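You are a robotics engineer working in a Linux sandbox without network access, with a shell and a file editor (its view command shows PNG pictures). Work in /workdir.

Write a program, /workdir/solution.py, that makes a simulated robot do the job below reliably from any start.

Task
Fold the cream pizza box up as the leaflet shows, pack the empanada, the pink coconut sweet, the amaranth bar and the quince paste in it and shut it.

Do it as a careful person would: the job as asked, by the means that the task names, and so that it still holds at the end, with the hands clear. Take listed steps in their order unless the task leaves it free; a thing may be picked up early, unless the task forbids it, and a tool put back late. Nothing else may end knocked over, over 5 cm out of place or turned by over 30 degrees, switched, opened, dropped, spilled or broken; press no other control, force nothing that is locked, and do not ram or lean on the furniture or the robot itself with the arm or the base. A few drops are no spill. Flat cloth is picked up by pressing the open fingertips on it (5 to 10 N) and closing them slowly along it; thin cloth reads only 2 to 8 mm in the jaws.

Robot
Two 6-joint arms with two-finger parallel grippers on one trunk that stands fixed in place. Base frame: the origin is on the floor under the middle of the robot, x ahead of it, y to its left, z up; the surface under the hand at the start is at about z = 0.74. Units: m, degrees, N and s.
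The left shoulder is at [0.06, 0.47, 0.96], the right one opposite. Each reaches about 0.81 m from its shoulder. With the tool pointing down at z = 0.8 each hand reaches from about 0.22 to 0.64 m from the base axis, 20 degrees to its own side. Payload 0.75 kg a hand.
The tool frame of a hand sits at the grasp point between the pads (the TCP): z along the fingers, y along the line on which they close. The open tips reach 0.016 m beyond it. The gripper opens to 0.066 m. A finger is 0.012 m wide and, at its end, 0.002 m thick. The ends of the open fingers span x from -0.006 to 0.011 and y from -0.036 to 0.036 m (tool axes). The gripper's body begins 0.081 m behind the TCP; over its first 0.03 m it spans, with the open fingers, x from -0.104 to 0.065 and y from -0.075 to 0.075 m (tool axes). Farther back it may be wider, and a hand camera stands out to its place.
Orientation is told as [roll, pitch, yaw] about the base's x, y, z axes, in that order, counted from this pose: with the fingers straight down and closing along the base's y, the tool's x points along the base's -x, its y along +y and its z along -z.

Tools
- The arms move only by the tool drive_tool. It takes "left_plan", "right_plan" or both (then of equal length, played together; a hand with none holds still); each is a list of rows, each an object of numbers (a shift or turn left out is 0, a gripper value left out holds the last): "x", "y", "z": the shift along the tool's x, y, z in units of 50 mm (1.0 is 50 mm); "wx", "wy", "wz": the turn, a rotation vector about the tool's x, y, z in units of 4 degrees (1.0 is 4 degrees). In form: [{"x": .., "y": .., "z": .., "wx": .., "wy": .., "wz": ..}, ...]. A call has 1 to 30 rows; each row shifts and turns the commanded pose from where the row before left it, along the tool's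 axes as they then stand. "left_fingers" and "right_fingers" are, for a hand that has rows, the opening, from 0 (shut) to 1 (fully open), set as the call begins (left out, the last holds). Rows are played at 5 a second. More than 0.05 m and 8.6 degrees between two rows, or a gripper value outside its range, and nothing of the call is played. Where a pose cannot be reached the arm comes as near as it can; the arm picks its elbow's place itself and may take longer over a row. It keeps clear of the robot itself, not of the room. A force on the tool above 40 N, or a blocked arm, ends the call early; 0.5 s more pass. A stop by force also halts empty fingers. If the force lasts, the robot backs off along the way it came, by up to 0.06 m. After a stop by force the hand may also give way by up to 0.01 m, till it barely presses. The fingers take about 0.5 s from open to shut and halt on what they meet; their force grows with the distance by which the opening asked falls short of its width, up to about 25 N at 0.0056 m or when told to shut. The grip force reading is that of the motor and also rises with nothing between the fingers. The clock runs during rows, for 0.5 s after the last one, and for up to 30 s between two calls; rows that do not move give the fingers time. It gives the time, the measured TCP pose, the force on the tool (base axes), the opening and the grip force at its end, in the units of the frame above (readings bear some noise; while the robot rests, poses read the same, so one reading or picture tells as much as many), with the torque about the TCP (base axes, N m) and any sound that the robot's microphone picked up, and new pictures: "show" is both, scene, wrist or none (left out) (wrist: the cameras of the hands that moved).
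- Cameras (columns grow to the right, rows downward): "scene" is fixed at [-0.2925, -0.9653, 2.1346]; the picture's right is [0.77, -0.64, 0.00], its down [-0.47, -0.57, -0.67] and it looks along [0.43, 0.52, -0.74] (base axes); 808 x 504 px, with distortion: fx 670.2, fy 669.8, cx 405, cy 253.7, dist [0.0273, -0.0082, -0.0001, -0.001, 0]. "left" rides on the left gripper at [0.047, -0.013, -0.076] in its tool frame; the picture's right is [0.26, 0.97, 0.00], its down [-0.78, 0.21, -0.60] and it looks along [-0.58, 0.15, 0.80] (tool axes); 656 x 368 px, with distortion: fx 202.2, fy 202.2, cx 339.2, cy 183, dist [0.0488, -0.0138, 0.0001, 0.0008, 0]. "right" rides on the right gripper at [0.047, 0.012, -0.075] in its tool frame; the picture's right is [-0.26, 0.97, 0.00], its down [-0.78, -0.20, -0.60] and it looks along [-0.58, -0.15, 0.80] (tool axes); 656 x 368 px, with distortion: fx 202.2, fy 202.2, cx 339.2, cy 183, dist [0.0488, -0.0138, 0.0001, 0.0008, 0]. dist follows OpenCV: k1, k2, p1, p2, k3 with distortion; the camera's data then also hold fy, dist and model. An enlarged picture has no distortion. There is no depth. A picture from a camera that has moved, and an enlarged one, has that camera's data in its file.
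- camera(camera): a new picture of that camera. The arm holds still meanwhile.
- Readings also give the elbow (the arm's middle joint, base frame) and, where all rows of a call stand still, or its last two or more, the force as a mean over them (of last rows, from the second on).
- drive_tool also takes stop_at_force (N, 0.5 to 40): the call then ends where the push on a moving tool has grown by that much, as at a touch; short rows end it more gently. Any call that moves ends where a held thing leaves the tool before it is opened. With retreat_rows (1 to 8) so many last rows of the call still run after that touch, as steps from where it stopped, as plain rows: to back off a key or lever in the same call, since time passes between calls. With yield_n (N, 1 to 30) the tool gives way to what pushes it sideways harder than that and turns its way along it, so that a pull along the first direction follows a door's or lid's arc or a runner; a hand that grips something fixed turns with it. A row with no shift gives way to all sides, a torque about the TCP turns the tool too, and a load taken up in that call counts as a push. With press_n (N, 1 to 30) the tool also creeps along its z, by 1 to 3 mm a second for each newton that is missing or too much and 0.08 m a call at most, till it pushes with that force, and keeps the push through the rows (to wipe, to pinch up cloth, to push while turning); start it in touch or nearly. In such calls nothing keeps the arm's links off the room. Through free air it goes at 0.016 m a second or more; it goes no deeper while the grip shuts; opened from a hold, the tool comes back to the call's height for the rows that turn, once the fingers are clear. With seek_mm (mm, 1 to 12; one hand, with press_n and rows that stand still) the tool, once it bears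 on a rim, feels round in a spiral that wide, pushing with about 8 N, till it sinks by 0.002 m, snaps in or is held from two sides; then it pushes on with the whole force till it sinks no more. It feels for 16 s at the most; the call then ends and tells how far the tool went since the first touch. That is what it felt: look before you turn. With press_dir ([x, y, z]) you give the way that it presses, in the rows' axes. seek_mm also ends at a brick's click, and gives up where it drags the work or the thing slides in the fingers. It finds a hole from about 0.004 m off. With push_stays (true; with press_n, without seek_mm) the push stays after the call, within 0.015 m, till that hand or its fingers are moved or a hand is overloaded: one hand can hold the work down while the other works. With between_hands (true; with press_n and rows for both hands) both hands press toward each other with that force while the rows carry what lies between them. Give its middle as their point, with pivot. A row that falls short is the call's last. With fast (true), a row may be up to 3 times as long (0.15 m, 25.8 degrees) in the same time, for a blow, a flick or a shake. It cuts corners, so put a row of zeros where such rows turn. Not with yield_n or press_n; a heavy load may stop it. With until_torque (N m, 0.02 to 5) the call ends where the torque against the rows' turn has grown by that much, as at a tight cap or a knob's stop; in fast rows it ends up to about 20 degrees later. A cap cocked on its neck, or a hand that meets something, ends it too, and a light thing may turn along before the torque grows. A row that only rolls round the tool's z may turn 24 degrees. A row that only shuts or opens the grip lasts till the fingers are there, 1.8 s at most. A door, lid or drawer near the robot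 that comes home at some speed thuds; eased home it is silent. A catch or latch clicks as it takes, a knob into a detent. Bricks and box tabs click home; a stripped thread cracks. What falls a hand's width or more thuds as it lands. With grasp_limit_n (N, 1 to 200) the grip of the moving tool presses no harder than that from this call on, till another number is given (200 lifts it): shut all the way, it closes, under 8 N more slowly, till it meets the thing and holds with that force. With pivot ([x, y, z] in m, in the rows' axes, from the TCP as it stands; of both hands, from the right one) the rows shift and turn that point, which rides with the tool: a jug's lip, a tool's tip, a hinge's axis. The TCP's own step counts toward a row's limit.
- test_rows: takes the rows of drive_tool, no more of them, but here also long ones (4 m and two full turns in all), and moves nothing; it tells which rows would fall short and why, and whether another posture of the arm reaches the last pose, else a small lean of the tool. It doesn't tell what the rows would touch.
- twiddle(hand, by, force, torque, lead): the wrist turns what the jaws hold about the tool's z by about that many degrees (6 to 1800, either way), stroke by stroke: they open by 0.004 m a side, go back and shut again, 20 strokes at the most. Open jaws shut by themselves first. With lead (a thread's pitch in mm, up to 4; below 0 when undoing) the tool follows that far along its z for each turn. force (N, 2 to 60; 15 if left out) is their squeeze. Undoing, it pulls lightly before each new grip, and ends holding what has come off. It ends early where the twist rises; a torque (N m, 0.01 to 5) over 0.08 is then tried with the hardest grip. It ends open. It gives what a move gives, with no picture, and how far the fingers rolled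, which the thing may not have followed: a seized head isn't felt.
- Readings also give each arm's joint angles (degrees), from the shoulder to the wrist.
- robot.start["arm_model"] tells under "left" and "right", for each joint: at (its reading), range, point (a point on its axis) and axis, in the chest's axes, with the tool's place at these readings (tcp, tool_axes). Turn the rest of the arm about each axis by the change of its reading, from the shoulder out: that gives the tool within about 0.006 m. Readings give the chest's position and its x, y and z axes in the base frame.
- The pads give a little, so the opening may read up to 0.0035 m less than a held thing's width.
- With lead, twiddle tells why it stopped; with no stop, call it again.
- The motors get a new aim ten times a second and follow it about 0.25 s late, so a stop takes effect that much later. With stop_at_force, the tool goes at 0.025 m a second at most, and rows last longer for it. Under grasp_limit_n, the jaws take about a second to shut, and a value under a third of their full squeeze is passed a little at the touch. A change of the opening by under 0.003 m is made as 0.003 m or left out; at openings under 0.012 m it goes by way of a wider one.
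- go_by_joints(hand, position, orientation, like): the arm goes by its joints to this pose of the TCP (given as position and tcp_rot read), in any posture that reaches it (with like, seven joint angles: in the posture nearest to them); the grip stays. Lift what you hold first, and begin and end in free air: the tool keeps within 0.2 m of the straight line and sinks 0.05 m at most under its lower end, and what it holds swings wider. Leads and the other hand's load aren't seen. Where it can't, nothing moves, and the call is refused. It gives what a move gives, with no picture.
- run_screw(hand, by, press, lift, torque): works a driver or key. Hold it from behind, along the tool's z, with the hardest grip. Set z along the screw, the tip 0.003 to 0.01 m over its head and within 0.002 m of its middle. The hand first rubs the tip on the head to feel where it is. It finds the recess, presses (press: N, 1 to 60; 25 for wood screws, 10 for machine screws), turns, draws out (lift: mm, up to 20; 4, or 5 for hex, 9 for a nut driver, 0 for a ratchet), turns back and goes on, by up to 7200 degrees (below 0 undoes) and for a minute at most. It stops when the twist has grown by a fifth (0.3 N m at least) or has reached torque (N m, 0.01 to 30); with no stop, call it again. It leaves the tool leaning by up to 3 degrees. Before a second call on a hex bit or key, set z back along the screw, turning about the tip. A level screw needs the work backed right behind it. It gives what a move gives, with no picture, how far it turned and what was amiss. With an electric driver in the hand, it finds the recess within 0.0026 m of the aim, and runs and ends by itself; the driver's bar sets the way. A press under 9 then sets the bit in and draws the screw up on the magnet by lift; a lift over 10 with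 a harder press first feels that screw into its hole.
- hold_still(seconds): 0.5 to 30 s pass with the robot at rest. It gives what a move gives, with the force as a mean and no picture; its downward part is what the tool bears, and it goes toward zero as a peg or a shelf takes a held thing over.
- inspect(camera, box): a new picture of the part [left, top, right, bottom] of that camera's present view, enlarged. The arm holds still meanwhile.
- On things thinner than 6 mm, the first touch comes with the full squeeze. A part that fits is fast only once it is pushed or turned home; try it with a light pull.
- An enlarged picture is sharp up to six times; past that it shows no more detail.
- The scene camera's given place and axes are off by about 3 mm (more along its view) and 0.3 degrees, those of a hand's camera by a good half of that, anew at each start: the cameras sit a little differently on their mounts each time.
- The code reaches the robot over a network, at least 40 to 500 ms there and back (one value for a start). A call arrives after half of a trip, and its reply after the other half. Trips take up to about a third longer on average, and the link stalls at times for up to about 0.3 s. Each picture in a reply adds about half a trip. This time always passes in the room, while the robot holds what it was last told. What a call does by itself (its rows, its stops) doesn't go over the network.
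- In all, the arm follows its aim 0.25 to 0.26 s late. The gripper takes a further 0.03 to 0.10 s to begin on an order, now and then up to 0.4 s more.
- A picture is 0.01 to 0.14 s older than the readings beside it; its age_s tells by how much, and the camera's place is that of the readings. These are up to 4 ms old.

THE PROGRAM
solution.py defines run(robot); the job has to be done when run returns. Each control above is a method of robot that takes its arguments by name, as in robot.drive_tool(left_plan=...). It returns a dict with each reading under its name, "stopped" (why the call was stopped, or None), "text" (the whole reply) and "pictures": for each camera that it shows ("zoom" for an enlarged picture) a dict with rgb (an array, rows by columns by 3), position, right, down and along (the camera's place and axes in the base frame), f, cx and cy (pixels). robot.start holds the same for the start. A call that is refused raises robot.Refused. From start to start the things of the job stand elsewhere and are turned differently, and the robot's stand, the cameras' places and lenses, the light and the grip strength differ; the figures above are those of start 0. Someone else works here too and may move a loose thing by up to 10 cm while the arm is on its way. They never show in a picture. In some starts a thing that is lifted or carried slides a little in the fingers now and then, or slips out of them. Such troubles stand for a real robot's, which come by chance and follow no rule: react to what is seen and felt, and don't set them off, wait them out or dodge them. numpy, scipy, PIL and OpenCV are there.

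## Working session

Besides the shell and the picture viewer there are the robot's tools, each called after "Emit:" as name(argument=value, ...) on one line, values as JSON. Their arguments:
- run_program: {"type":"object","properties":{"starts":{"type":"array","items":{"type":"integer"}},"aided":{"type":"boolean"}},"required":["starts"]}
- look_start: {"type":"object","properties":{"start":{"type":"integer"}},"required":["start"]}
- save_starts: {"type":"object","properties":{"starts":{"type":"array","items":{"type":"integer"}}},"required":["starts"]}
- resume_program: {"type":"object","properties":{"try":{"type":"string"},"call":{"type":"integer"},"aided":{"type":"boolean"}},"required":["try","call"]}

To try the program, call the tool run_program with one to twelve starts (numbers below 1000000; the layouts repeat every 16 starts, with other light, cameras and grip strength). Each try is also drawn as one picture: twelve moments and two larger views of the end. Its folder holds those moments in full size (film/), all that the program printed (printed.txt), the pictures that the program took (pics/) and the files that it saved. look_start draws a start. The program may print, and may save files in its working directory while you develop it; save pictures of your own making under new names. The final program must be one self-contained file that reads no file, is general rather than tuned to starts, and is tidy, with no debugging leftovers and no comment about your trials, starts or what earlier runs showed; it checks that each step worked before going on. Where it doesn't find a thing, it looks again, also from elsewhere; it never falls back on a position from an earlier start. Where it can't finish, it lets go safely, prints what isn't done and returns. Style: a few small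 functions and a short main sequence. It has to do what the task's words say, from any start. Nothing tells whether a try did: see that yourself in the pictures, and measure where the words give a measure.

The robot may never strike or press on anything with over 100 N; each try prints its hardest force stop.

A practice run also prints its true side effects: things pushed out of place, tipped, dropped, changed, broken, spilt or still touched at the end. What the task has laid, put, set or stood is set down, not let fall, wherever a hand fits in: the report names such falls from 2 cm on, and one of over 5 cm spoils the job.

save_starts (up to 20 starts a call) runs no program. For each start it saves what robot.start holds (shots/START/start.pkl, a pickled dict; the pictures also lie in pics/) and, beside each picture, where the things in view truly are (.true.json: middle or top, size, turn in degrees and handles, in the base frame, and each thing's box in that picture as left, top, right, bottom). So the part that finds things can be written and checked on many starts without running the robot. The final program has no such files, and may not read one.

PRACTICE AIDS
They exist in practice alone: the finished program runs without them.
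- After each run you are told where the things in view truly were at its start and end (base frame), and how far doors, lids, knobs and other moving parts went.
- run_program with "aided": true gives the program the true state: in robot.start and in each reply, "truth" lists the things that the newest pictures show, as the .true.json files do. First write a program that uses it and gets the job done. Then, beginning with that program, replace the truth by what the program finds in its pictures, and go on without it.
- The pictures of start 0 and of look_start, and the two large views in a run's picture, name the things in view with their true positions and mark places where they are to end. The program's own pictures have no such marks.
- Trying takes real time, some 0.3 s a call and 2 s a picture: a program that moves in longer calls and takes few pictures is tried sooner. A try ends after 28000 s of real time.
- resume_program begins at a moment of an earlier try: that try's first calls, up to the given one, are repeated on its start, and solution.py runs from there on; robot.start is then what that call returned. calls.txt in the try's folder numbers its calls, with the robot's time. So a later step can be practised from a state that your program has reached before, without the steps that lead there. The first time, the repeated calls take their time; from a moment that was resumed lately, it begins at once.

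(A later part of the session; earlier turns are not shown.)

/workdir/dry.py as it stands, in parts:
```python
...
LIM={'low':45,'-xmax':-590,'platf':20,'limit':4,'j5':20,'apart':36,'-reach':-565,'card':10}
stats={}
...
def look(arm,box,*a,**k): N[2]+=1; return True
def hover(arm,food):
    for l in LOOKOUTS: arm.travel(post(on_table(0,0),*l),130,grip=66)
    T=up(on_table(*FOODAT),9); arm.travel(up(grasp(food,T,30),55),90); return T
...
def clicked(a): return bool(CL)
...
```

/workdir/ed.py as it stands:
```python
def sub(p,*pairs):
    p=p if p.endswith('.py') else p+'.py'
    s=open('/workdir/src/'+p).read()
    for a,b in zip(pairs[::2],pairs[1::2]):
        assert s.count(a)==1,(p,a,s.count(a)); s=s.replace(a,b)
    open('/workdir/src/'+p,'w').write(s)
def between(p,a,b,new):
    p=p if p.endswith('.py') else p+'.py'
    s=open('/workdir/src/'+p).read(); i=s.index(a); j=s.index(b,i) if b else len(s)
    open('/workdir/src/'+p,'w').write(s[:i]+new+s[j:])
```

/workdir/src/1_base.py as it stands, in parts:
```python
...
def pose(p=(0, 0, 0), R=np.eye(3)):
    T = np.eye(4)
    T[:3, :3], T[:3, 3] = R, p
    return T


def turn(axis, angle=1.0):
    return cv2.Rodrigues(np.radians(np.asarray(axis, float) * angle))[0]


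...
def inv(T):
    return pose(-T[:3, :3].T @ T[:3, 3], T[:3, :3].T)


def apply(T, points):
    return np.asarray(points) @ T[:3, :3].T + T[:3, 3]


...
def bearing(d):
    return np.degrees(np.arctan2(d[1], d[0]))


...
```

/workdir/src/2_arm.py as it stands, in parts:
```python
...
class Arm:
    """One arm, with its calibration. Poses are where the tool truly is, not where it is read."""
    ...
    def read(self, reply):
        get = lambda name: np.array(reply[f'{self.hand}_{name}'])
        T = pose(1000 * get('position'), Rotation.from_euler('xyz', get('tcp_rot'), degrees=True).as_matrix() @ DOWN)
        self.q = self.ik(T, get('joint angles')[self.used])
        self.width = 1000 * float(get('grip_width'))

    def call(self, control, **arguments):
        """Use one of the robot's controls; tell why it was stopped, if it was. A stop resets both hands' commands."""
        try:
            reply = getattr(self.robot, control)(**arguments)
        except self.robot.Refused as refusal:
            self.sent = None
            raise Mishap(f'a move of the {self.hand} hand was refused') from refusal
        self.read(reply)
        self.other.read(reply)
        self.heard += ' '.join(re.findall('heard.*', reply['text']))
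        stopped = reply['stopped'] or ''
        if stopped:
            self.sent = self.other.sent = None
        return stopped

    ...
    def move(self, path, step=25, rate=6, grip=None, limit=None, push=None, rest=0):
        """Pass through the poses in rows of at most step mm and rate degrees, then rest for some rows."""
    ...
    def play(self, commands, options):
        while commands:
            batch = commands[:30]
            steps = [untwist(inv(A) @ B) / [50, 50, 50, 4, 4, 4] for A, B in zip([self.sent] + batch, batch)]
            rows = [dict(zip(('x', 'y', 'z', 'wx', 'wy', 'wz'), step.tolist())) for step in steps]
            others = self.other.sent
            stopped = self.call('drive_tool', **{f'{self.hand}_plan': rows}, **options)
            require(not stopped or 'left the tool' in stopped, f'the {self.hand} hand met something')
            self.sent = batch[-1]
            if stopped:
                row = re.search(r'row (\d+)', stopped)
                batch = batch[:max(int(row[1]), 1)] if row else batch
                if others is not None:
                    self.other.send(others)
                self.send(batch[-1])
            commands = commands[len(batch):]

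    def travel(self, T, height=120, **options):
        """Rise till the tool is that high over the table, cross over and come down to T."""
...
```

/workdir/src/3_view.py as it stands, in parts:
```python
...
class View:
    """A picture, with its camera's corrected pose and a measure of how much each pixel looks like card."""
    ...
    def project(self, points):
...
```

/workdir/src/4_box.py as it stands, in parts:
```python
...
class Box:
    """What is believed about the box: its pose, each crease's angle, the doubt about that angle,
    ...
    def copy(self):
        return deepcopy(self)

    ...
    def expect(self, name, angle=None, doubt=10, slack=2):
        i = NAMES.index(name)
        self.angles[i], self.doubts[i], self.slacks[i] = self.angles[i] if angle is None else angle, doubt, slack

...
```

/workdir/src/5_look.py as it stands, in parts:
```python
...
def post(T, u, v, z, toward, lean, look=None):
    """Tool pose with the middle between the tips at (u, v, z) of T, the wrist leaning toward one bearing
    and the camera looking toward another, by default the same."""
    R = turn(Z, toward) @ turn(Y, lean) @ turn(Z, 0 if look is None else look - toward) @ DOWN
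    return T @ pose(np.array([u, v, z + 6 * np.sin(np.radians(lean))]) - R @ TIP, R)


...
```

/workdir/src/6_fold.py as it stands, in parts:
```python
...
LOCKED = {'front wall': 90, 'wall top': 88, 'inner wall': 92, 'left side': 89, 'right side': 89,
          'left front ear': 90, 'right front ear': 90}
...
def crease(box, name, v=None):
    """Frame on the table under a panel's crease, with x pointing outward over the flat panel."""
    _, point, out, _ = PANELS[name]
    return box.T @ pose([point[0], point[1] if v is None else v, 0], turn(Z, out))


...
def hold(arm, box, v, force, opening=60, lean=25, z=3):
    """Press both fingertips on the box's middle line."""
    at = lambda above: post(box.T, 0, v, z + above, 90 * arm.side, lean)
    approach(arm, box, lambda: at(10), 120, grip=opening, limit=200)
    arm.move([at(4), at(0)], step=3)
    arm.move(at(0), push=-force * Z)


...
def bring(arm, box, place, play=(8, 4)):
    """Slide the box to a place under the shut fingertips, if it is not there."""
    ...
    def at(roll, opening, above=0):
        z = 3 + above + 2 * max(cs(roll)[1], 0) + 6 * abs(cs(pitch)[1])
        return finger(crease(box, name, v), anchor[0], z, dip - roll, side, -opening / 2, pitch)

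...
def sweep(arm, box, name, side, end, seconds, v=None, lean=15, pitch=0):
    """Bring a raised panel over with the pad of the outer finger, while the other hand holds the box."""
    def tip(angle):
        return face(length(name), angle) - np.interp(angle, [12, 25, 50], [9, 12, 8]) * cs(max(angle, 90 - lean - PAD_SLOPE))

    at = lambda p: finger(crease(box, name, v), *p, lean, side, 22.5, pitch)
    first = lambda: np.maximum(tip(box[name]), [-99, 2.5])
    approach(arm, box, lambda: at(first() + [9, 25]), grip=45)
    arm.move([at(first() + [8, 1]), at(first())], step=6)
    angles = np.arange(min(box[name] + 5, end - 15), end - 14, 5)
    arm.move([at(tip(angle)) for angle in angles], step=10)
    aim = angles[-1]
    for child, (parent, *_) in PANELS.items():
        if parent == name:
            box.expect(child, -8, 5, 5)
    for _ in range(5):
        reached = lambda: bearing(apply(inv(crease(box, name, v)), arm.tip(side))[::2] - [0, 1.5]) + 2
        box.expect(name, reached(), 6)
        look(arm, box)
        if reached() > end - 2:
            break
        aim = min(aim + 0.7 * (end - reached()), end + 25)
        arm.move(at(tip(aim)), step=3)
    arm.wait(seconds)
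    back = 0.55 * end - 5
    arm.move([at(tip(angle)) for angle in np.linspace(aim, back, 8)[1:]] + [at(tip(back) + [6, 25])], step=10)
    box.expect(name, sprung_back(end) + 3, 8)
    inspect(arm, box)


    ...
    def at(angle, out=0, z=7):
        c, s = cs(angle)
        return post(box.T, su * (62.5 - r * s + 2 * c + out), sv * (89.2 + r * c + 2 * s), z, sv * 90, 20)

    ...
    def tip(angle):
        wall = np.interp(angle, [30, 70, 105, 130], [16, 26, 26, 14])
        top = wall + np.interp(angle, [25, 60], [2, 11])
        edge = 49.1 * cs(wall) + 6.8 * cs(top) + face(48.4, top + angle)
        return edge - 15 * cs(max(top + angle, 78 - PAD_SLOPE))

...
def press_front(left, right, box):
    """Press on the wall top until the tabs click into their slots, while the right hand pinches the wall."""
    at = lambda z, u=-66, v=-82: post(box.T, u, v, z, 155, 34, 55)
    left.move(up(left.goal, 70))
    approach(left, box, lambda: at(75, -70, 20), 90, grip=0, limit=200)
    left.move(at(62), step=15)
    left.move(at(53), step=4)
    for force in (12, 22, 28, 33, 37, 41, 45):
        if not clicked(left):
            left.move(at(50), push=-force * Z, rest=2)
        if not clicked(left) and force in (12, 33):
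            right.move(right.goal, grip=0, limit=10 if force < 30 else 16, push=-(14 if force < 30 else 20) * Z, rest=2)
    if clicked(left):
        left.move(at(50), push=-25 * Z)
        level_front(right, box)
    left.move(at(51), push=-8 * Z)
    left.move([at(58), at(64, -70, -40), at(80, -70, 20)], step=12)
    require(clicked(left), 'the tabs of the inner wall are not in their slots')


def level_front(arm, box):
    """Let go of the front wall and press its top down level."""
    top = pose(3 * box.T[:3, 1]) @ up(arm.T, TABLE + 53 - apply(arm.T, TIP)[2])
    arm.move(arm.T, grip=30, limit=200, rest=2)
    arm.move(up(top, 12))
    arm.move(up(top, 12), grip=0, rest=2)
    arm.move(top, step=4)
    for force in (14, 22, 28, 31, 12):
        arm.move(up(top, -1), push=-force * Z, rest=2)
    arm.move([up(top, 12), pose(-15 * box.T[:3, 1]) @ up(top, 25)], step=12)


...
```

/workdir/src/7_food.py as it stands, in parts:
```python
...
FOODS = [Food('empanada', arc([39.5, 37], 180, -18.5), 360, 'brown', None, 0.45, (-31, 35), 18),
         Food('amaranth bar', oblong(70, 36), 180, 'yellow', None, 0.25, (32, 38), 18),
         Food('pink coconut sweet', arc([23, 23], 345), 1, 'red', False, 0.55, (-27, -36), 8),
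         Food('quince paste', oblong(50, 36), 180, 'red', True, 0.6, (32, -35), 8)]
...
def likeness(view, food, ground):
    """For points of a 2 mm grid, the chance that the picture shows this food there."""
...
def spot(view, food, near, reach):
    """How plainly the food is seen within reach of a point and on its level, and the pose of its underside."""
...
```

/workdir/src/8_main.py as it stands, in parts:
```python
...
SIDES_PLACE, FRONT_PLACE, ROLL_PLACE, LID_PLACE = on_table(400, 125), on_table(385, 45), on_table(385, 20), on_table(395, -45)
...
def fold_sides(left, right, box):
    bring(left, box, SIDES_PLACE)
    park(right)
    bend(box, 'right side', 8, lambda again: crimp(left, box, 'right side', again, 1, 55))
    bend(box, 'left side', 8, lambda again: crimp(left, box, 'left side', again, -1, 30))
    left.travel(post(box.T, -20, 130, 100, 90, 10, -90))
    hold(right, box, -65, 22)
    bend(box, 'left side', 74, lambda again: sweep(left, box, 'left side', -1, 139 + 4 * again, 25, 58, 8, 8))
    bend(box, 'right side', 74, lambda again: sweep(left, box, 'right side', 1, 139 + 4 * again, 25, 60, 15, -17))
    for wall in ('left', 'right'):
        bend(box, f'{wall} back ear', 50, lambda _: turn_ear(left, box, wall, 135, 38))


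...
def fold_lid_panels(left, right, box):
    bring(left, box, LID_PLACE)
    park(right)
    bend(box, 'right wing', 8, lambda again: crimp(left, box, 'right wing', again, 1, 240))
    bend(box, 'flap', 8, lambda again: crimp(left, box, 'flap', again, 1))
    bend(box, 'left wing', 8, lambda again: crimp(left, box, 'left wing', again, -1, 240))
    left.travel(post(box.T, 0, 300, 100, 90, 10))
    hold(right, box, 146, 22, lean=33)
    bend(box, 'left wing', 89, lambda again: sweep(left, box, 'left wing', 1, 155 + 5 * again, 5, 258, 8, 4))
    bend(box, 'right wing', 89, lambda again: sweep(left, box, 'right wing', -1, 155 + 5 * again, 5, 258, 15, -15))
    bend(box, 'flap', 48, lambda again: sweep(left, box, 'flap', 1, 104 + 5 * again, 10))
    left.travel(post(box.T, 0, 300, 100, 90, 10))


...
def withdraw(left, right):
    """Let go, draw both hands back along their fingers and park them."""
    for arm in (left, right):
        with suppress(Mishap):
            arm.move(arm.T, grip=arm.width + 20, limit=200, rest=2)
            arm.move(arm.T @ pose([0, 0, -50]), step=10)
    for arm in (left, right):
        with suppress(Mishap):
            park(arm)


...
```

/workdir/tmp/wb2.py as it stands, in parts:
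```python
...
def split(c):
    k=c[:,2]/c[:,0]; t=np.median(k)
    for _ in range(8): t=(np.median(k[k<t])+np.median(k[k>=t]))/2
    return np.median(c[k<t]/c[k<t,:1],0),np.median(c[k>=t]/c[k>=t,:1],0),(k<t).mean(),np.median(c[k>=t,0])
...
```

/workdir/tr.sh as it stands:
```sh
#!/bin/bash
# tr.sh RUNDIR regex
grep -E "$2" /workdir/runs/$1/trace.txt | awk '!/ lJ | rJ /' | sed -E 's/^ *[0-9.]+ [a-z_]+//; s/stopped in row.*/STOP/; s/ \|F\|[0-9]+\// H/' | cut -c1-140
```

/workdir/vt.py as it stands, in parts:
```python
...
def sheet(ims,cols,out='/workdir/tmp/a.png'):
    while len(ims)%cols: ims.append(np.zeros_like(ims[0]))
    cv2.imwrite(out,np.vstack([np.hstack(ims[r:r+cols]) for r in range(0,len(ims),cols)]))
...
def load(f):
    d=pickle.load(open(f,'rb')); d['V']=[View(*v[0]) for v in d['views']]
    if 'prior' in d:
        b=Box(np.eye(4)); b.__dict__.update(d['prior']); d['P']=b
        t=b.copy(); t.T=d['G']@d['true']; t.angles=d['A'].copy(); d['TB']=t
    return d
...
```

```bash
cd /workdir && head -30 runs/074_start63/log.txt | cut -c1-150; ./tr.sh 074_start63 'sweep:SL|hold' | head -44
```

```text
cal left [-0.7 -0.2 -0.3  3.9 -1.7  0.9] [-0.4 -1.2 -0.3 -0.1 -0.  -0. ] [ 0.3 -4.3 -0.7]
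3 bring  moved [ 19 -11   5]
5 bring  moved [ 3 -5  0]
cal left [-0.8 -0.1 -0.2  4.  -1.7  1. ] [-0.8 -1.3 -0.2 -0.1  0.   0. ] [ 4.1 -3.2 -0.5]
MARK calibrate_left 178.3 [400. 124.] 2  21:21
cal right [ 0.4  0.1 -0.4 -2.9 -0.2 -0.2] [-0.2  0.7  0.7 -0.1  0.1  0.1] [ 4.1 -3.2 -0.5]
MARK calibrate_right 238.1 [400. 124.] 2  22:19
14 crimp:SR SR8 moved [-12  -2   2]
16 crimp:SR SR24 moved [-14  -1   1]
18 crimp:SL SL12 moved [8 0 1]
  TEXT 372.5 left hand out of reach, approached as far as the arm can: row 2 (row 2: the arm would meet the robot's body; short by 0.004 m and 0.0 deg
  TEXT 442.9 left hand out of reach, approached as far as the arm can: row 3 (row 3: the arm would meet the robot's body; short by 0.005 m and 0.0 deg
28 sweep:SL  | OFF [0 0 0] SL+81 FL-8
  TEXT 506.0 left hand out of reach, approached as far as the arm can: row 3 (row 3: the arm would meet the robot's body; short by 0.005 m and 0.0 deg
34 sweep:SL  | OFF [0 0 0] BL-8
35 sweep:SL  | OFF [0 0 0] BL-8
36 sweep:SL  | OFF [0 0 0] BL-8
37 sweep:SL  | OFF [0 0 0] BL-8
38 sweep:SL  | OFF [0 0 0] BL-8
MISHAP the left side does not stay folded bend:1380<fold_sides:1407 SL12 SR24
42 bring  moved [10 -1  2]
45 sweep:SL SL112 | OFF [1 0 0] BL-7
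46 sweep:SL SL134 FL-18 | OFF [ 0  1 -1] BL-8
47 sweep:SL SL138 FL-24 BL-6
49 sweep:SL SL83 FL-11 BL-1 | OFF [1 0 0] FL-12
50 sweep:SR  | OFF [1 0 0] FL-12
51 sweep:SR SR98 moved [-7  3  3] | OFF [ 2  0 -1] FL-12 FR-7 BR-8
52 sweep:SR SR131 FR-4 | OFF [0 0 0] FL-12
53 sweep:SR SR135 FR-9 | OFF [0 0 0] FL-12
54 sweep:SR BR-5 | OFF [0 0 0] FL-12
:720 r30 +[31,-122,172.0] -[-17,-154,154.8] w59.9 g0 F[-10,-12,0] H4  
:720 r10 +[30,-67,107.3] -[-30,-67,107.2] w59.9 g0 F[-9,-14,0] H3  
:724 r4 +[31,-65,15.9] -[-29,-65,15.8] w59.9 g0 F[1,4,4] H3  
:793 r5 +[31,-65,6.3] -[-29,-65,6.1] w59.9 g0 F[-5,-8,4] H3  
:794 r1 +[31,-65,5.9] -[-29,-65,5.6] w59.9 g0 F[0,4,14] H3  
:SL:720 l9 +[-91,59,97.8] -[-135,59,91.5] w44.4 g0 F[7,-9,-3] H16  
:SL:724 l3 +[-92,58,33.2] -[-136,58,26.9] w44.4 g0 F[3,-3,5] H17  
:SL:909 l7 +[-93,58,27.1] -[-137,58,20.8] w44.4 g0 F[2,-2,5] H17  
:SL:911 l22 +[-30,62,60.3] -[-74,62,54.2] w44.4 g0 F[-6,8,3] H16  
:SL:923 l7 +[-14,62,46.3] -[-58,62,40.0] w44.4 g0 F[-7,7,4] H16  
:SL:923 l3 +[-11,61,39.1] -[-55,61,32.9] w44.4 g0 F[-7,6,4] H17  
:SL:923 l1 +[-10,61,36.2] -[-54,61,30.0] w44.4 g0 F[-6,8,4] H16  
:SL:923 l1 +[-9,59,36.3] -[-53,59,30.0] w44.4 g0 F[-3,3,3] H16  
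:SL:924 lW +[-8,60,34.9] -[-52,60,28.6] w44.4 g0 F[-2,1,1] H17  
:SL:926 l11 +[-72,64,87.1] -[-116,64,81.2] w44.4 g0 F[0,2,-8] H17  
:SL:731 l2 +[-71,60,115.1] -[-115,61,109.1] w44.4 g0 F[-1,2,-8] H17  
:SL:720 l3 +[-92,59,98.8] -[-136,59,92.6] w44.4 g0 F[1,-3,6] H16  
:SL:724 l3 +[-92,58,34.7] -[-136,58,28.5] w44.4 g0 F[3,-3,5] H18  
:SL:909 l7 +[-92,59,24.7] -[-136,59,18.4] w44.4 g0 F[2,-2,6] H16  
:SL:911 l23 +[-26,63,56.8] -[-70,63,50.8] w44.4 g0 F[-8,8,3] H16  
:SL:923 l7 +[-13,63,42.7] -[-56,64,36.5] w44.4 g0 F[-8,7,4] H17  
:SL:923 l3 +[-10,64,35.3] -[-54,64,29.1] w44.4 g0 F[-7,7,3] H17  
:SL:923 l1 +[-9,63,31.7] -[-53,63,25.7] w44.4 g0 F[-7,7,5] H17  
:SL:924 lW +[-5,62,31.6] -[-49,62,25.3] w44.4 g0 F[-0,0,1] H17  box380,119,5 
:SL:926 l11 +[-68,63,84.9] -[-112,64,78.9] w44.4 g0 F[1,1,-8] H17  
:SL:731 l2 +[-69,61,109.9] -[-113,61,103.8] w44.4 g0 F[0,2,-8] H18  
:SL:720 l3 +[-93,58,96.1] -[-137,58,89.9] w44.4 g0 F[1,-2,5] H17  
:SL:724 l3 +[-93,59,33.2] -[-137,59,27.1] w44.4 g0 F[0,-4,4] H18  
:SL:909 l7 +[-92,60,25.4] -[-136,60,19.3] w44.4 g0 F[-0,-1,5] H17  
:SL:911 l24 +[-22,63,55.0] -[-66,63,48.9] w44.4 g0 F[-8,6,3] H16  
:SL:923 l6 +[-12,63,41.9] -[-56,63,35.8] w44.4 g0 F[-7,7,4] H17  
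:SL:923 l4 +[-9,63,32.1] -[-53,63,26.0] w44.4 g0 F[-7,7,4] H18  
:SL:923 l1 +[-7,61,32.2] -[-51,61,25.9] w44.4 g0 F[-4,4,3] H17  
:SL:923 l1 +[-7,61,32.0] -[-51,61,25.7] w44.4 g0 F[-2,4,2] H18  
:SL:923 l1 +[-7,60,31.8] -[-51,60,25.5] w44.4 g0 F[-0,0,2] H18  
:SL:924 lW +[-7,61,30.3] -[-51,61,24.0] w44.4 g0 F[-1,0,3] H17  
:SL:926 l11 +[-68,65,88.0] -[-112,65,82.0] w44.4 g0 F[0,0,-7] H17  
:SL:731 l1 +[-67,62,113.7] -[-111,62,107.7] w44.4 g0 F[-1,1,-9] H17  
:720 r30 +[30,-123,173.8] -[-17,-156,157.1] w59.9 g0 F[-12,-12,-2] H4  
:720 r10 +[29,-66,106.9] -[-31,-66,107.0] w59.9 g0 F[-12,-16,1] H3  
:724 r4 +[28,-66,12.7] -[-32,-66,13.0] w59.9 g0 F[2,2,4] H3  
:793 r5 +[30,-64,6.0] -[-30,-64,5.8] w59.9 g0 F[-11,-14,4] H3  
:794 r1 +[30,-64,5.5] -[-30,-64,5.3] w59.6 g0 F[9,10,17] H4  
:SL:720 l10 +[-94,59,97.7] -[-138,59,91.5] w45.1 g0 F[8,-9,-4] H21  
```

```bash
cd /workdir && for s in 57 24 54 48 52 55 58 61 63; do echo -n "$s: "; grep -E "box[0-9]" runs/074_start$s/trace.txt | awk '/crimp:WR/{f=1} /lift_lid/{f=0} f' | sed -E 's/^ *[0-9.]+ ([a-z_]+:?[A-Z]*):.* (box[-0-9,]+).*/\1 \2/; s/crimp/c/; s/sweep/s/; s/ box/=/' | head -14 | tr '\n' ' '; echo; done; grep -h "out of reach" runs/07[0-4]*/log.txt | cut -c1-60 | wc -l; grep -n "372\.\|368\.\|369\.\|370\.\|371\." runs/074_start63/calls.txt | cut -c1-400
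```

```text
57: c:WR=391,-43,-2 c:WR=390,-44,-2 c:WL=394,-46,-2 c:WL=397,-47,-2 c:WL=402,-48,-2 s:WL=398,-52,-10 s:WL=369,-52,-22 s:WL=367,-52,-23 s:WL=365,-52,-24 withdraw=363,-52,-24 bring=331,-24,-17 bring=332,-29,-17 bring=354,-33,-16 bring=363,-33,-16 
24: c:WR=400,-32,0 c:WL=398,-32,-0 c:WL=401,-33,-0 c:WL=405,-34,-0 s:WL=400,-38,-8 s:WL=388,-41,-16 s:WL=386,-41,-17 withdraw=384,-44,-17 withdraw=383,-47,-16 bring=351,-20,-11 bring=375,-26,-10 bring=385,-23,-10 bring=387,-21,-10 bring=394,-27,-9 
54: c:WR=383,-44,-0 c:WR=381,-46,0 c:LF=381,-45,0 c:LF=381,-49,0 s:WL=378,-51,-3 s:WR=383,-48,1 hold=382,-51,1 
48: c:WR=402,-35,-0 c:WR=404,-38,-1 c:LF=404,-33,-1 c:LF=405,-35,-1 c:LF=405,-37,-1 s:WL=402,-38,-3 s:WR=409,-33,2 hold=407,-37,2 
52: c:WR=397,-39,1 c:WR=397,-42,1 c:LF=397,-39,1 c:LF=397,-41,1 s:WL=394,-42,-2 s:WR=400,-38,2 hold=399,-42,2 
55: c:WR=390,-41,-2 c:WR=390,-42,-2 c:LF=391,-39,-2 c:LF=391,-42,-2 c:LF=391,-44,-2 c:WL=393,-45,-2 s:WL=391,-46,-4 s:WR=397,-41,0 hold=394,-46,0 open_lid=392,-48,1 set_down=390,-48,0 tuck_lid=390,-50,-0 tuck_lid=390,-52,-0 
58: c:WR=390,-39,-0 c:LF=389,-40,-1 c:LF=390,-38,-1 c:LF=390,-40,-1 c:WL=390,-41,-0 s:WL=388,-43,-4 s:WR=394,-39,1 hold=392,-43,1 tuck_lid=392,-45,1 tuck_lid=393,-46,1 
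61: c:WR=393,-47,0 c:WR=394,-49,0 c:LF=394,-47,0 c:LF=395,-50,0 c:WL=394,-50,0 c:WL=397,-50,0 s:WL=394,-51,-4 s:WR=399,-47,1 hold=397,-51,1 
63: c:WR=396,-37,1 c:WR=396,-39,1 c:LF=397,-36,1 c:LF=397,-38,1 c:LF=397,-40,1 c:WL=400,-41,1 s:WL=398,-41,-0 s:WR=405,-37,5 hold=404,-41,5 
3
192:192 368.0 s drive_tool
193:193 368.4 s camera
194:194 369.1 s camera
195:195 371.1 s drive_tool
196:196 372.5 s drive_tool
671:671 1368.9 s drive_tool
672:672 1369.9 s drive_tool
673:673 1370.4 s camera
674:674 1371.0 s camera
```

```bash
cd /workdir && for s in 57 24 54 48 52 55 58 61 63; do echo -n "$s: "; grep -E "press_front:10(47|49|51)|level_front:1066" runs/074_start$s/trace.txt | sed -E 's/^ *[0-9.]+ [a-z_]+:([0-9]+) ([lr]).*\|F\|([0-9]+)\/([0-9]+) *(.*)/\2\3 \5/; s/ IW[0-9]+//; s/stopped.*/STOP/; s/ box.*//; s/ *$//' | tr '\n' ','; echo; done; grep -E "press_front" runs/074_start61/trace.txt | tail -6 | cut -c1-150;  grep -E "level_front:1066" runs/074_start55/trace.txt | cut -c1-150
```

```text
57: l15,r22 WT61,l17 WT68 SL88 SR88,l26 WT73,l32 WT79,r20 WT80,l20,r18 WT82,r29 WT86,r29 WT89,r37 WT91 SL89 SR89,r14,
24: l14,r13 WT61,l25 WT69 SL88 SR88,l25 WT74,l33 WT78,r16 WT80,l23,r15 WT82,r21 WT86,r38 WT90,r3 WT92 SL90 SR90,
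54: l13 WT60,r16,l18 WT76,l24 WT80,l21,r23 WT87,r20 WT90,r37 WT91,r27 WT92,r15,
48: l12,r16 WT61,l19 WT66 SL88 SR88,l22 WT78,l29 WT80,l23,r23 WT83,r25 WT87,r34 WT90,r10 SL89 SR89 STOP,
52: l12,r19 WT61,l22 WT66,l28 WT73 SL88 SR88,l31 WT78,r15 WT80,l22,r15 WT82,r27 WT88,r26 WT90,r31 WT92,r14 SL90 SR90,
55: l12,r26 WT61,l21 WT66,l23 WT73,l28 WT78 SL89 SR89,r23 WT80,l23,r24 WT85,r32 WT89,r35 WT91,r7 WT93,
58: l12,r23 WT61,l21 WT67,l23 WT76 SL89 SR89,l30 WT79,l20,r17 WT83,r21 WT88,r31 WT91,r29 WT93,r12 SL90 SR90,
61: l11,r16 WT61,l24 WT63,l29 WT68 SL88 SR88,l33 WT74,r18 WT78,l10 WT80 STOP,
63: l13,r14 WT61,l23 WT66,l27 WT73 SL88 SR88,l29 WT79,r20,l22 WT80,r19 WT84,r27 WT88,r32 WT90,r37 WT92,r15 SL90 SR90,
 807.1 press_front:1049 r3 +[49,-80,12.9] -[50,-89,13.5] w9.1 g10 F[-7,-7,13] |F|16/11 WT61 IW119 
 808.3 press_front:1047 l3 +[-66,-82,54.9] -[-66,-82,54.9] w0.0 g25 F[4,-12,20] |F|24/14 WT63 IW117 
 809.5 press_front:1047 l3 +[-67,-82,54.4] -[-67,-82,54.4] w0.0 g25 F[6,-16,23] |F|29/12 WT68 IW112 SL88 SR88 
 810.7 press_front:1047 l3 +[-67,-81,53.8] -[-67,-81,53.8] w0.0 g26 F[7,-17,27] |F|33/10 WT74 IW106 
 811.9 press_front:1049 r3 +[50,-80,11.0] -[50,-89,11.6] w8.8 g16 F[-7,-7,15] |F|18/33 WT78 IW102 
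 812.9 press_front:1047 l3 +[-67,-81,53.9] -[-67,-81,53.9] w0.0 g26 F[-3,9,3] |F|10/3 WT80 IW100 stopped in row 3 (left hand): the force 
 704.6 level_front:1066 r3 +[55,-81,52.9] -[55,-81,52.9] w0.0 g17 F[10,11,19] |F|24/24 WT85 IW96 
 705.8 level_front:1066 r3 +[55,-81,52.4] -[55,-81,52.4] w0.0 g16 F[12,13,27] |F|32/24 WT89 IW91 
 707.1 level_front:1066 r3 +[55,-81,52.2] -[55,-81,52.2] w0.0 g17 F[15,14,29] |F|35/24 WT91 IW89 
 708.2 level_front:1066 r3 +[55,-81,52.3] -[55,-82,52.4] w0.8 g2 F[-4,-4,3] |F|7/3 WT93 IW87 box381,22,-1 stopped in row 3 (right hand): the force
```

```bash
cd /workdir && cat > tmp/e.py <<'EOF'
from ed import *
sub('2_arm', "stopped = reply['stopped'] or ''", "stopped = reply['stopped'] or ''.join(re.findall('out of reach', reply['text']))",
    "f'the {self.hand} hand met something'", "f'the {self.hand} hand was stopped'")
sub('6_fold', "(14, 22, 28, 31, 12)", "(14, 21, 24, 12)",
'''    for force in (12, 22, 28, 33, 37, 41, 45):
        if not clicked(left):
            left.move(at(50), push=-force * Z, rest=2)
        if not clicked(left) and force in (12, 33):
            right.move(right.goal, grip=0, limit=10 if force < 30 else 16, push=-(14 if force < 30 else 20) * Z, rest=2)
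''', '''    with suppress(Mishap):
        for force, helping, limit in ((12, 14, 10), (22, 0, 0), (28, 0, 0), (33, 20, 16), (35, 25, 20), (38, 0, 0), (43, 0, 0)):
            if not clicked(left):
                left.move(at(50), push=-force * Z, rest=2)
            if helping and not clicked(left):
                right.move(right.goal, grip=0, limit=limit, push=-helping * Z, rest=2)
''',
"    angles = np.arange(min(box[name] + 5, end - 15), end - 14, 5)\n", "    angles = np.arange(min(box[name] + 5, end - 20), min(end - 14, 126), 5)\n",
"        reached = lambda: bearing(apply(inv(crease(box, name, v)), arm.tip(side))[::2] - [0, 1.5]) + 2\n", "",
"    first = lambda: np.maximum(tip(box[name]), [-99, 2.5])\n", "    first = lambda: np.maximum(tip(box[name]), [-99, 2.5])\n    reached = lambda: bearing(np.maximum(apply(inv(crease(box, name, v)), arm.tip(side))[::2] - [0, 1.5], [-99, 0])) + 2\n",
"    for _ in range(5):\n        box.expect(name, reached(), 6)", "    for _ in range(6):\n        box.expect(name, reached(), 6)")
sub('6_fold', "np.arange(min(box[name] + 5, end - 20), min(end - 14, 126), 5)", "np.arange(min(box[name] + 5, end - 15, 125), min(end - 14, 126), 5)")
sub('8_main', "    left.travel(post(box.T, -20, 130, 100, 90, 10, -90))\n", "    bring(left, box, SIDES_PLACE, (13, 4))\n    left.travel(post(box.T, -20, 130, 100, 90, 10, -90))\n",
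 "    left.travel(post(box.T, 0, 300, 100, 90, 10))\n    hold(right, box, 146, 22, lean=33)", "    bring(left, box, LID_PLACE, (13, 4))\n    left.travel(post(box.T, 0, 300, 100, 90, 10))\n    hold(right, box, 146, 27, 66, 33)",
 "155 + 5 * again, 5, 258, 8, 4", "155 + 5 * again, 5, 248, 8, 4", "155 + 5 * again, 5, 258, 15, -15", "155 + 5 * again, 5, 252, 15, -15")
EOF
PYTHONPATH=. python3 tmp/e.py; sed -n 70,100p dry.py; timeout 550 python3 dry.py 2>&1 | grep -E "fold_lid|Error|Trace" | cut -c1-200
```

```text
            step(left,right,box)
    finally:
        for k,d in stats.items(): print(k,'; '.join(f'{n}={v:.0f}{w}' for n,(v,w) in d.items()))
        print('moves, rows, looks',N)
hold:48<fold_lid_panels:89 r low=41
hold:49<fold_lid_panels:89 r low=41
Traceback (most recent call last):
AttributeError: 'NoneType' object has no attribute 'T'
```

```bash
cd /workdir && sed -i 's/^def hover(arm,food):/def confirm(a,b): return True\ndef hover(arm,food):/' dry.py && cat > tmp/d2.py <<'EOF'
src=open('/workdir/dry.py').read().split("if __name__")[0]; exec(src)
LIM['apart']=70; LIM['-reach']=-540
for v in (258,248,238,228):
    left,right=Arm(Stub,'left'),Arm(Stub,'right'); left.other,right.other=right,left
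    box=Box(LID_PLACE); BOX[:]=[box]
    for n,a in dict(LOCKED,**{'left back ear':90,'right back ear':90,'left wing':12,'right wing':12,'flap':12}).items(): box.expect(n,a)
    left.travel(post(box.T, 0, 300, 100, 90, 10)); hold(right, box, 146, 27, 66, 33)
    for args in (('left wing', 1, 155, 5, v, 8, 4),('right wing', -1, 155, 5, v, 15, -15)):
        stats.clear(); sweep(left,box,*args); m={}
        for d in stats.values():
            for k,(x,_) in d.items(): m[k]=min(m.get(k,9e9),round(x))
        print(v,args[0],m)
EOF
timeout 550 python3 tmp/d2.py
```

```text
258 left wing {'l platf': 19, 'apart': 51}
258 right wing {}
248 left wing {'l platf': 19, 'apart': 41}
248 right wing {'apart': 60}
238 left wing {'apart': 31, 'l platf': 19}
238 right wing {'apart': 51, 'l -reach': -542}
228 left wing {'apart': 21, 'l platf': 19}
228 right wing {'apart': 41, 'l -reach': -546}
```

```bash
cd /workdir && sed -i 's/155 + 5 \* again, 5, 252, 15, -15/155 + 5 * again, 5, 245, 15, -15/' src/8_main.py && for d in runs/07[14]_*; do echo "$d $(grep -c '  width' $d/log.txt) $(grep -E 'hover|put|packed|missing' $d/log.txt | grep -vE '^[0-9]+ (put|missing) +(\| OFF|BW|LID|LF|W[LR]|B[LR])' | cut -c1-70 | head -3 | tr '\n' ';')"; done
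```

```text
runs/071_start18 5 86 hover empa 0.83 [-5  1  0 -2] [  87 -199    9] 38;90 put empa 0.65 [15 -2 -3 -4] [-32  42  65] 92;91 packed empa 0.88 [-3  0  0  1] [-35  16   3] 91;
runs/071_start24 4 93 put empa 0.74 [ 5  0 -2  2] [-33  37  64] 94;94 packed empa 0.88 [-3  2  0  2] [-34  27   3] 94;95 hover amar 0.59 [-3 -4  0  0] [  45 -325    9] 88;
runs/071_start27 4 104 packed empa 0.86 [ 3 -1  0 -5] [-35  36   3] -87;109 put amar 0.43 [-4  1 -1  1] [31 35 63] -89;110 packed amar 0.57 [ 0 -2  0  1] [31 31  3] -89;
runs/071_start33 4 92 put empa 0.78 [-6  2  0  2] [-30  39  62] -86;93 packed empa 0.88 [ 1  2  0 -1] [-32  24   3] -87;98 put amar 0.45 [-4  2 -1  3] [32 40 63] -87;
runs/071_start37 5 94 packed empa 0.88 [-4  0  0  2] [-31  27   3] 90;95 hover amar 0.49 [-1 -5  0  4] [  34 -336    9] 36;96 hover amar 0.40 [ 4 -1  0  4] [  35 -336    9] 36;
runs/071_start44 4 91 hover empa 0.65 [-5  1  0 23] [  61 -347    9] -103;95 put empa 0.78 [-4  3 -2  1] [-32  33  64] -89;96 packed empa 0.87 [ 3  0  0 -2] [-35  27   3] -90;
runs/071_start46 4 94 hover empa 0.66 [-2 -6  0  4] [ 156 -281    9] -60;99 packed empa 0.89 [-1  2  0  1] [-30  28   3] 91;105 packed amar 0.76 [3 0 0 0] [31 32  3] -88;
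runs/071_start51 4 99 put empa 0.78 [-7  2 -1  3] [-33  41  63] -87;100 packed empa 0.70 [ 3 -2  0  3] [-36  26   3] -87;107 packed amar 0.76 [ 1 -2  0 -1] [30 38  3] -87;
runs/074_start24 4 132 packed empa 0.88 [-2  1  0  1] [-30  33   3] 91;136 put  | LOST 0.28 [ 1 -1  0] IW+12;137 put amar 0.64 [-5 -1  1  0] [30 38 61] 92;
runs/074_start48 4 97 hover empa 0.76 [-4 -2  0 12] [  74 -345    9] -96;102 packed empa 0.87 [0 2 0 1] [-35  34   3] -89;108 packed amar 0.63 [ 0 -1  0  1] [29 40  3] -89;
runs/074_start52 4 90 put empa 0.83 [-6  3  6 -1] [-31  42  56] 89;91 packed empa 0.87 [-4  0  0  3] [-29  37   3] 89;97 packed amar 0.73 [-1  0  0 -1] [28 36  3] 93;
runs/074_start54 4 88 hover empa 0.74 [-3 -6  0  6] [ 152 -289    9] -74;93 packed empa 0.88 [2 0 0 2] [-34  33   3] -86;98 put amar 0.65 [6 1 2 2] [31 40 60] -90;
runs/074_start55 4 92 packed empa 0.87 [ 1  0  0 -3] [-38  28   3] -89;98 packed amar 0.75 [ 1  0  0 -2] [32 39  3] -90;99 hover pink 0.51 None [ -64 -170    9] 93;
runs/074_start57 4 129 packed empa 0.89 [-3  2  0  1] [-29  34   3] 91;135 packed amar 0.53 [-3  0  0  0] [32 34  3] 92;136 hover pink 0.65 [-5 -4  0  0] [  94 -180    9] 11;
runs/074_start58 4 90 packed empa 0.88 [ 2  0  0 -3] [-34  28   3] -89;96 packed amar 0.68 [ 2 -1  0 -4] [30 41  3] -88;97 hover pink 0.66 [-7  2  0  0] [  82 -175    9] 62;
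runs/074_start61 4 100 hover empa 0.74 [-1  4  0  2] [  75 -234    9] 118;104 put empa 0.81 [-9  5  6  0] [-32  33  56] 92;105 packed empa 0.88 [-3  3  0  1] [-29  40   3] 91;
runs/074_start63 4 124 packed empa 0.88 [-2  2  0 -1] [-29  32   3] 93;125 hover amar 0.60 [-2 -5  0 -2] [ -22 -370    9] 42;130 packed amar 0.56 [-2  1  0  1] [31 40  3] 95;
```

```bash
cd /workdir && for s in 18 37; do echo == $s; awk '/MARK open_lid/{f=1} /MARK pack/{f=0} f' runs/071_start$s/log.txt | cut -c1-120; done; python3 - <<'EOF'
import pickle,glob,numpy as np
# did any food ever move before it was taken?
for d in sorted(glob.glob('runs/07[14]_*'))+sorted(glob.glob('runs/067_*')):
    first={};out=[]
    for f in sorted(glob.glob(d+'/data/*food.pkl'))[:40]:
        p=pickle.load(open(f,'rb'))
        if p['tag']!='hover': continue
        for n in ('empanada','amaranth bar','pink coconut sweet','quince paste'):
            t=p['truth'].get(n)
            if t is None: continue
            c=np.array(t['centre'])*1000
            if n==p['food'] and n in first and np.linalg.norm(c-first[n])>6: out.append((f[-12:-9],n[:4],(c-first[n]).round().tolist()))
            if n not in first or n==p['food']: first[n]=c
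    if out: print(d,out)
EOF
```

```text
== 18
MARK open_lid 1105.3 [408. -35.] 3 FW90 WT79 IW100 BW90 LID19 LF62 SL90 FL90 BL87 WL96 SR89 FR90 BR88 WR97 28:13
85 pack BW43
86 hover empa 0.83 [-5  1  0 -2] [  87 -199    9] 38
  width 34.7 z 15.4
88 put LID7
90 put empa 0.65 [15 -2 -3 -4] [-32  42  65] 92
91 packed empa 0.88 [-3  0  0  1] [-35  16   3] 91
93 packed empa 0.89 [-3  2  0  1] [-35  16   3] 91
95 packed empa 0.44 None [-35  16   3] 91
97 packed empa 0.88 [-3  0  0  1] [-35  16   3] 91
98 hover empa 0.06 None [-35  16   3] 91
99 hover empa 0.02 None [-35  16   3] 91
100 hover empa 0.81 [-11   1   6   1] [-35  16   3] 91
101 hover empa 0.88 [-7  1  6  1] [-35  16   3] 91
  width 35.9 z 9.1
102 put  moved [-12  -6  -5]
105 packed empa 0.88 [ 0  1  0 -2] [-31  33   3] 82
  width 34.7 z 15.4
110 put amar 0.44 [ 4 -1  0 -1] [30 41 62] 89
111 packed amar 0.65 [-2  0  0 -1] [31 33  3] 89
  width 44.9 z 14.3
114 put  | OFF [ 0 -4  0]
117 packed pink 0.94 [-1 -1  0  0] [-26 -32   3] 36
  width 29.6 z 14.3
122 put quin 0.46 [-1 -2  0  7] [ 33 -30  62] 89
123 packed quin 0.91 [ 0 -1  0  0] [ 30 -32   3] 88
125 packed empa 0.88 [ 0  1  0 -2] [-31  33   3] 82
126 packed amar 0.62 [ 0  0  0 -1] [31 33  3] 89
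127 packed pink 0.85 [-1 -1  0  0] [-26 -32   3] 36
128 packed quin 0.82 [-2 -1  0  0] [ 30 -32   3] 88
== 37
MARK open_lid 1039.7 [398. -40.] 1 FW90 WT78 IW101 BW43 LID8 LF62 SL89 FL90 BL88 WL102 SR89 FR90 BR89 WR96 27:44
  width 34.9 z 15.4
91 put  | OFF [-2 -3  0]
94 packed empa 0.88 [-4  0  0  2] [-31  27   3] 90
95 hover amar 0.49 [-1 -5  0  4] [  34 -336    9] 36
96 hover amar 0.40 [ 4 -1  0  4] [  35 -336    9] 36
  width 35.2 z 15.4
97 put  | OFF [-1 -4  0]
98 put  | OFF [ 0 -4  0]
99 put amar 0.34 [26 -2 -2  2] [30 34 64] 90
100 packed amar 0.46 [ 1 -1  0 -1] [31  9  3] 89
102 packed amar 0.56 [-1 -1  0 -1] [31  9  3] 89
104 packed amar 0.51 [ 1 -1  0 -1] [31  9  3] 89
106 packed amar 0.61 [-1 -3  0 -1] [31  9  3] 89
107 hover amar 0.45 [-3  1  6 -1] [31  9  3] 89
108 hover amar 0.38 [-3  1  6 -1] [31  9  3] 89
  width 34.6 z 9.1
110 put  | OFF [ 0 -4  0]
112 packed amar 0.43 [2 0 0 1] [28 32  3] 91
  width 45.1 z 14.3
115 put  | OFF [-1 -4 -1]
118 packed pink 0.95 [-1 -2  0  0] [-28 -39   3] 40
  width 30.1 z 14.3
121 put  | OFF [-1 -4 -1]
123 put quin 0.58 [ 1  0 -2  9] [ 31 -34  64] 91
124 packed quin 0.90 [-1  0  0  1] [ 31 -40   3] 91
126 packed empa 0.88 [ 0  2  0 -2] [-31  28   3] 90
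127 packed amar 0.56 [0 0 0 1] [28 32  3] 91
128 packed pink 0.85 [-1 -2  0  0] [-28 -39   3] 40
129 packed quin 0.68 [-1  0  0  1] [ 31 -40   3] 91
runs/071_start18 [('098', 'empa', [-134.0, 208.0, -6.0])]
runs/071_start37 [('107', 'amar', [-10.0, 345.0, -6.0])]
runs/071_start51 [('102', 'amar', [-23.0, -46.0, 0.0])]
runs/074_start63 [('132', 'pink', [-44.0, 24.0, 0.0])]
runs/067_start20 [('116', 'pink', [21.0, 63.0, 0.0])]
runs/067_start26 [('118', 'pink', [-23.0, -53.0, 0.0])]
```

```bash
cd /workdir && cat tmp/sv2.py; cat fv2.py; cat vt.py | head -40
```

```text
"""sv2.py RUN:n[:view] ... raw views from several runs"""
exec(open('/workdir/vt.py').read())
ims=[]
for a in sys.argv[1:]:
    r,n,*k=a.split(':'); d=pickle.load(open(glob.glob('/workdir/runs/%s*/data/%03d_*.pkl'%(r,int(n)))[0],'rb'))
    v=d['views'][int(k[0]) if k else 0]; im=v[0][0]['rgb'][...,::-1].copy(); cv2.putText(im,a+' '+d['tag']+' '+v[1]+' %s'%v[0][1].round(2),(4,16),0,.5,(0,255,255),1); ims.append(im)
sheet(ims,2)
"""fv2.py RUNS: true/false food scores with new gains"""
exec(open('/workdir/vt.py').read()); exec(open('/workdir/src/7_food.py').read())
from collections import defaultdict
from multiprocessing import Pool
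def false_score(v,food,near,reach,R):
    c=v.clear.copy(); pts=np.vstack([v.project(apply(R,np.insert(food.top*1.15,2,z,axis=1))) for z in (0,21)])
    if (apply(inv(v.T),R[:3,3])[2]>25): cv2.fillConvexPoly(v.clear,cv2.convexHull(pts.clip(-3000,3000).astype(np.int32)),0)
    s=spot(v,food,near,reach); v.clear=c; return s
def one(r):
    fs=sorted(glob.glob(r+'/data/*cal.pkl')); out=[]
    if len(fs)<2: return out
    d=pickle.load(open(fs[-1],'rb')); g=white_balance([View(*v[0]) for v in d['views']])
    for f in sorted(glob.glob(r+'/data/*food.pkl')):
        d=pickle.load(open(f,'rb')); food=[x for x in FOODS if x.name==d['food']][0]; t=d['truth'].get(food.name)
        if t is None: continue
        R=d['G']@pose([1000*t['centre'][0],1000*t['centre'][1],1000*t['foot_top_z'][0]],turn(Z,t['yaw'])); p,_,C,m=d['views'][-1][0]; v=View(p,g,C,m); near=np.r_[d['near'],749][:3]
        inreach=np.abs(R[:2,3]-near[:2]).max()<d['reach']; px=v.project(R[:3,3]+14*Z); vis=v.sample(v.clear,v.project(apply(R,np.insert(food.top*.7,2,20,axis=1)))[None]).mean()
        ts,T=spot(v,food,np.r_[R[:2,3],near[2]],10); fsx,F=false_score(v,food,near,d['reach'],R)
        out.append((r.split('/')[3][:3]+r.split('start')[1]+':'+f.split('/')[-1][:3],d['tag']+('0' if d['reach']>200 else ''),food.name[:4],ts if inreach and vis>.9 else np.nan,fsx,np.linalg.norm((T-R)[:2,3])))
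    return out
if __name__=='__main__':
    runs=[r for a in sys.argv[1:] for r in sorted(glob.glob(f'/workdir/runs/{a}*'))]
    rows=sum(Pool(2).map(one,runs),[]); G=defaultdict(list)
    for r in rows: G[r[2],r[1]].append(r)
    for k in sorted(G):
        t=sorted([r for r in G[k] if r[3]==r[3]],key=lambda r:r[3]); f=sorted(G[k],key=lambda r:-r[4])
        print(*k,len(t),'true',*['%.2f(%s)'%(r[3],r[0]) for r in t[:2]],'med %.2f'%np.median([r[3] for r in t] or [0]),'| false',*['%.2f(%s)'%(r[4],r[0]) for r in f[:2]],'err %.1f'%np.percentile([r[5] for r in t] or [0],90))
"""Offline helpers for the tracker."""
import pickle,sys,time,glob,json
for f in sorted(glob.glob('/workdir/src/[1-5]_*.py')): exec(compile(open(f).read(),f,'exec'))
np.set_printoptions(precision=1,suppress=True,linewidth=200)
def tname(n): return 'cream pizza box '+{'flap':'lid flap','left wing':'left lid wing','right wing':'right lid wing'}.get(n,n)
SH=dict(zip(NAMES,'- FW WT IW BW LID LF SL FL BL WL SR FR BR WR'.split()))
def overlay(view,box,s=2):
    im=cv2.resize(view.rgb.clip(0,255).astype(np.uint8)[...,::-1],None,fx=s,fy=s,interpolation=cv2.INTER_CUBIC).copy()
    m=cv2.resize(view.clear,None,fx=s,fy=s)<0.5; im[m]=im[m]//2+np.array([50,0,0],np.uint8)
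    panel,mid,half,across,kind=box.outline(view.T[:3,3])
    ok=apply(inv(view.T),mid)[:,2]>25
    for a,b,k in zip(view.project(mid-0.4*half)[ok],view.project(mid+0.4*half)[ok],kind[ok]):
        if np.abs(a).max()<2000: cv2.line(im,tuple(np.round(((a+.5)*s-.5)*16).astype(int)),tuple(np.round(((b+.5)*s-.5)*16).astype(int)),{1:(0,255,0),0:(0,0,255),-1:(255,255,0)}[k],1,cv2.LINE_AA,4)
    return im
def sheet(ims,cols,out='/workdir/tmp/a.png'):
    while len(ims)%cols: ims.append(np.zeros_like(ims[0]))
    cv2.imwrite(out,np.vstack([np.hstack(ims[r:r+cols]) for r in range(0,len(ims),cols)]))
class FakeArm:
    def __init__(s,v,o=None): s.v=v; s.other=o; s.calibrated=v is not None
    def view(s): return s.v
def load(f):
    d=pickle.load(open(f,'rb')); d['V']=[View(*v[0]) for v in d['views']]
    if 'prior' in d:
        b=Box(np.eye(4)); b.__dict__.update(d['prior']); d['P']=b
        t=b.copy(); t.T=d['G']@d['true']; t.angles=d['A'].copy(); d['TB']=t
    return d
def relook(d,box=None):
    b=(box or d['P']).copy(); a=FakeArm(d['V'][0],FakeArm(d["V"][1] if len(d["V"])>1 else None)); ok=look(a,b,*d['args'][0],**d['args'][1]); return ok,b
```

```bash
cd /workdir && cat > tmp/fl.py <<'EOF'
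"""fl.py RUN:n ... raw view + likeness map with true (green) and found (red) outlines"""
exec(open('/workdir/vt.py').read()); exec(open('/workdir/src/7_food.py').read())
ims=[]
for a in sys.argv[1:]:
    r,n=a.split(':'); d=pickle.load(open(glob.glob('/workdir/runs/%s*/data/%03d_food.pkl'%(r,int(n)))[0],'rb'))
    v=View(*d['views'][-1][0]); food=[x for x in FOODS if x.name==d['food']][0]; t=d['truth'][food.name]
    R=d['G']@pose([1000*t['centre'][0],1000*t['centre'][1],1000*t['foot_top_z'][0]],turn(Z,t['yaw']))
    im=v.rgb.clip(0,255).astype(np.uint8)[...,::-1].copy(); s,T=spot(v,food,d['near'],min(d['reach'],120))
    steps=np.arange(-92,92,2.); L=likeness(v,food,np.stack([*np.meshgrid(steps,steps),np.full((92,92),14)],-1)+d['near'])
    L=cv2.cvtColor(cv2.resize((L*255).astype(np.uint8),None,fx=4,fy=4),cv2.COLOR_GRAY2BGR)
    for P,c in ((R,(0,255,0)),(T,(0,0,255))):
        W=apply(P,np.insert(food.top,2,14,axis=1)); cv2.polylines(im,[v.project(W).astype(np.int32)],True,c,1); cv2.polylines(L,[((W-d['near'])[:,:2]*2+186).astype(np.int32)],True,c,1)
    cv2.putText(im,a+' %s %.2f'%(d['tag'],s),(4,16),0,.5,(0,255,255),1); ims.append(np.hstack([im[:,120:560],L]))
sheet(ims,2)
EOF
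python3 tmp/fl.py 071_start18:90 071_start37:99 074_start61:104 074_start54:98
```

```text
(no output)
```

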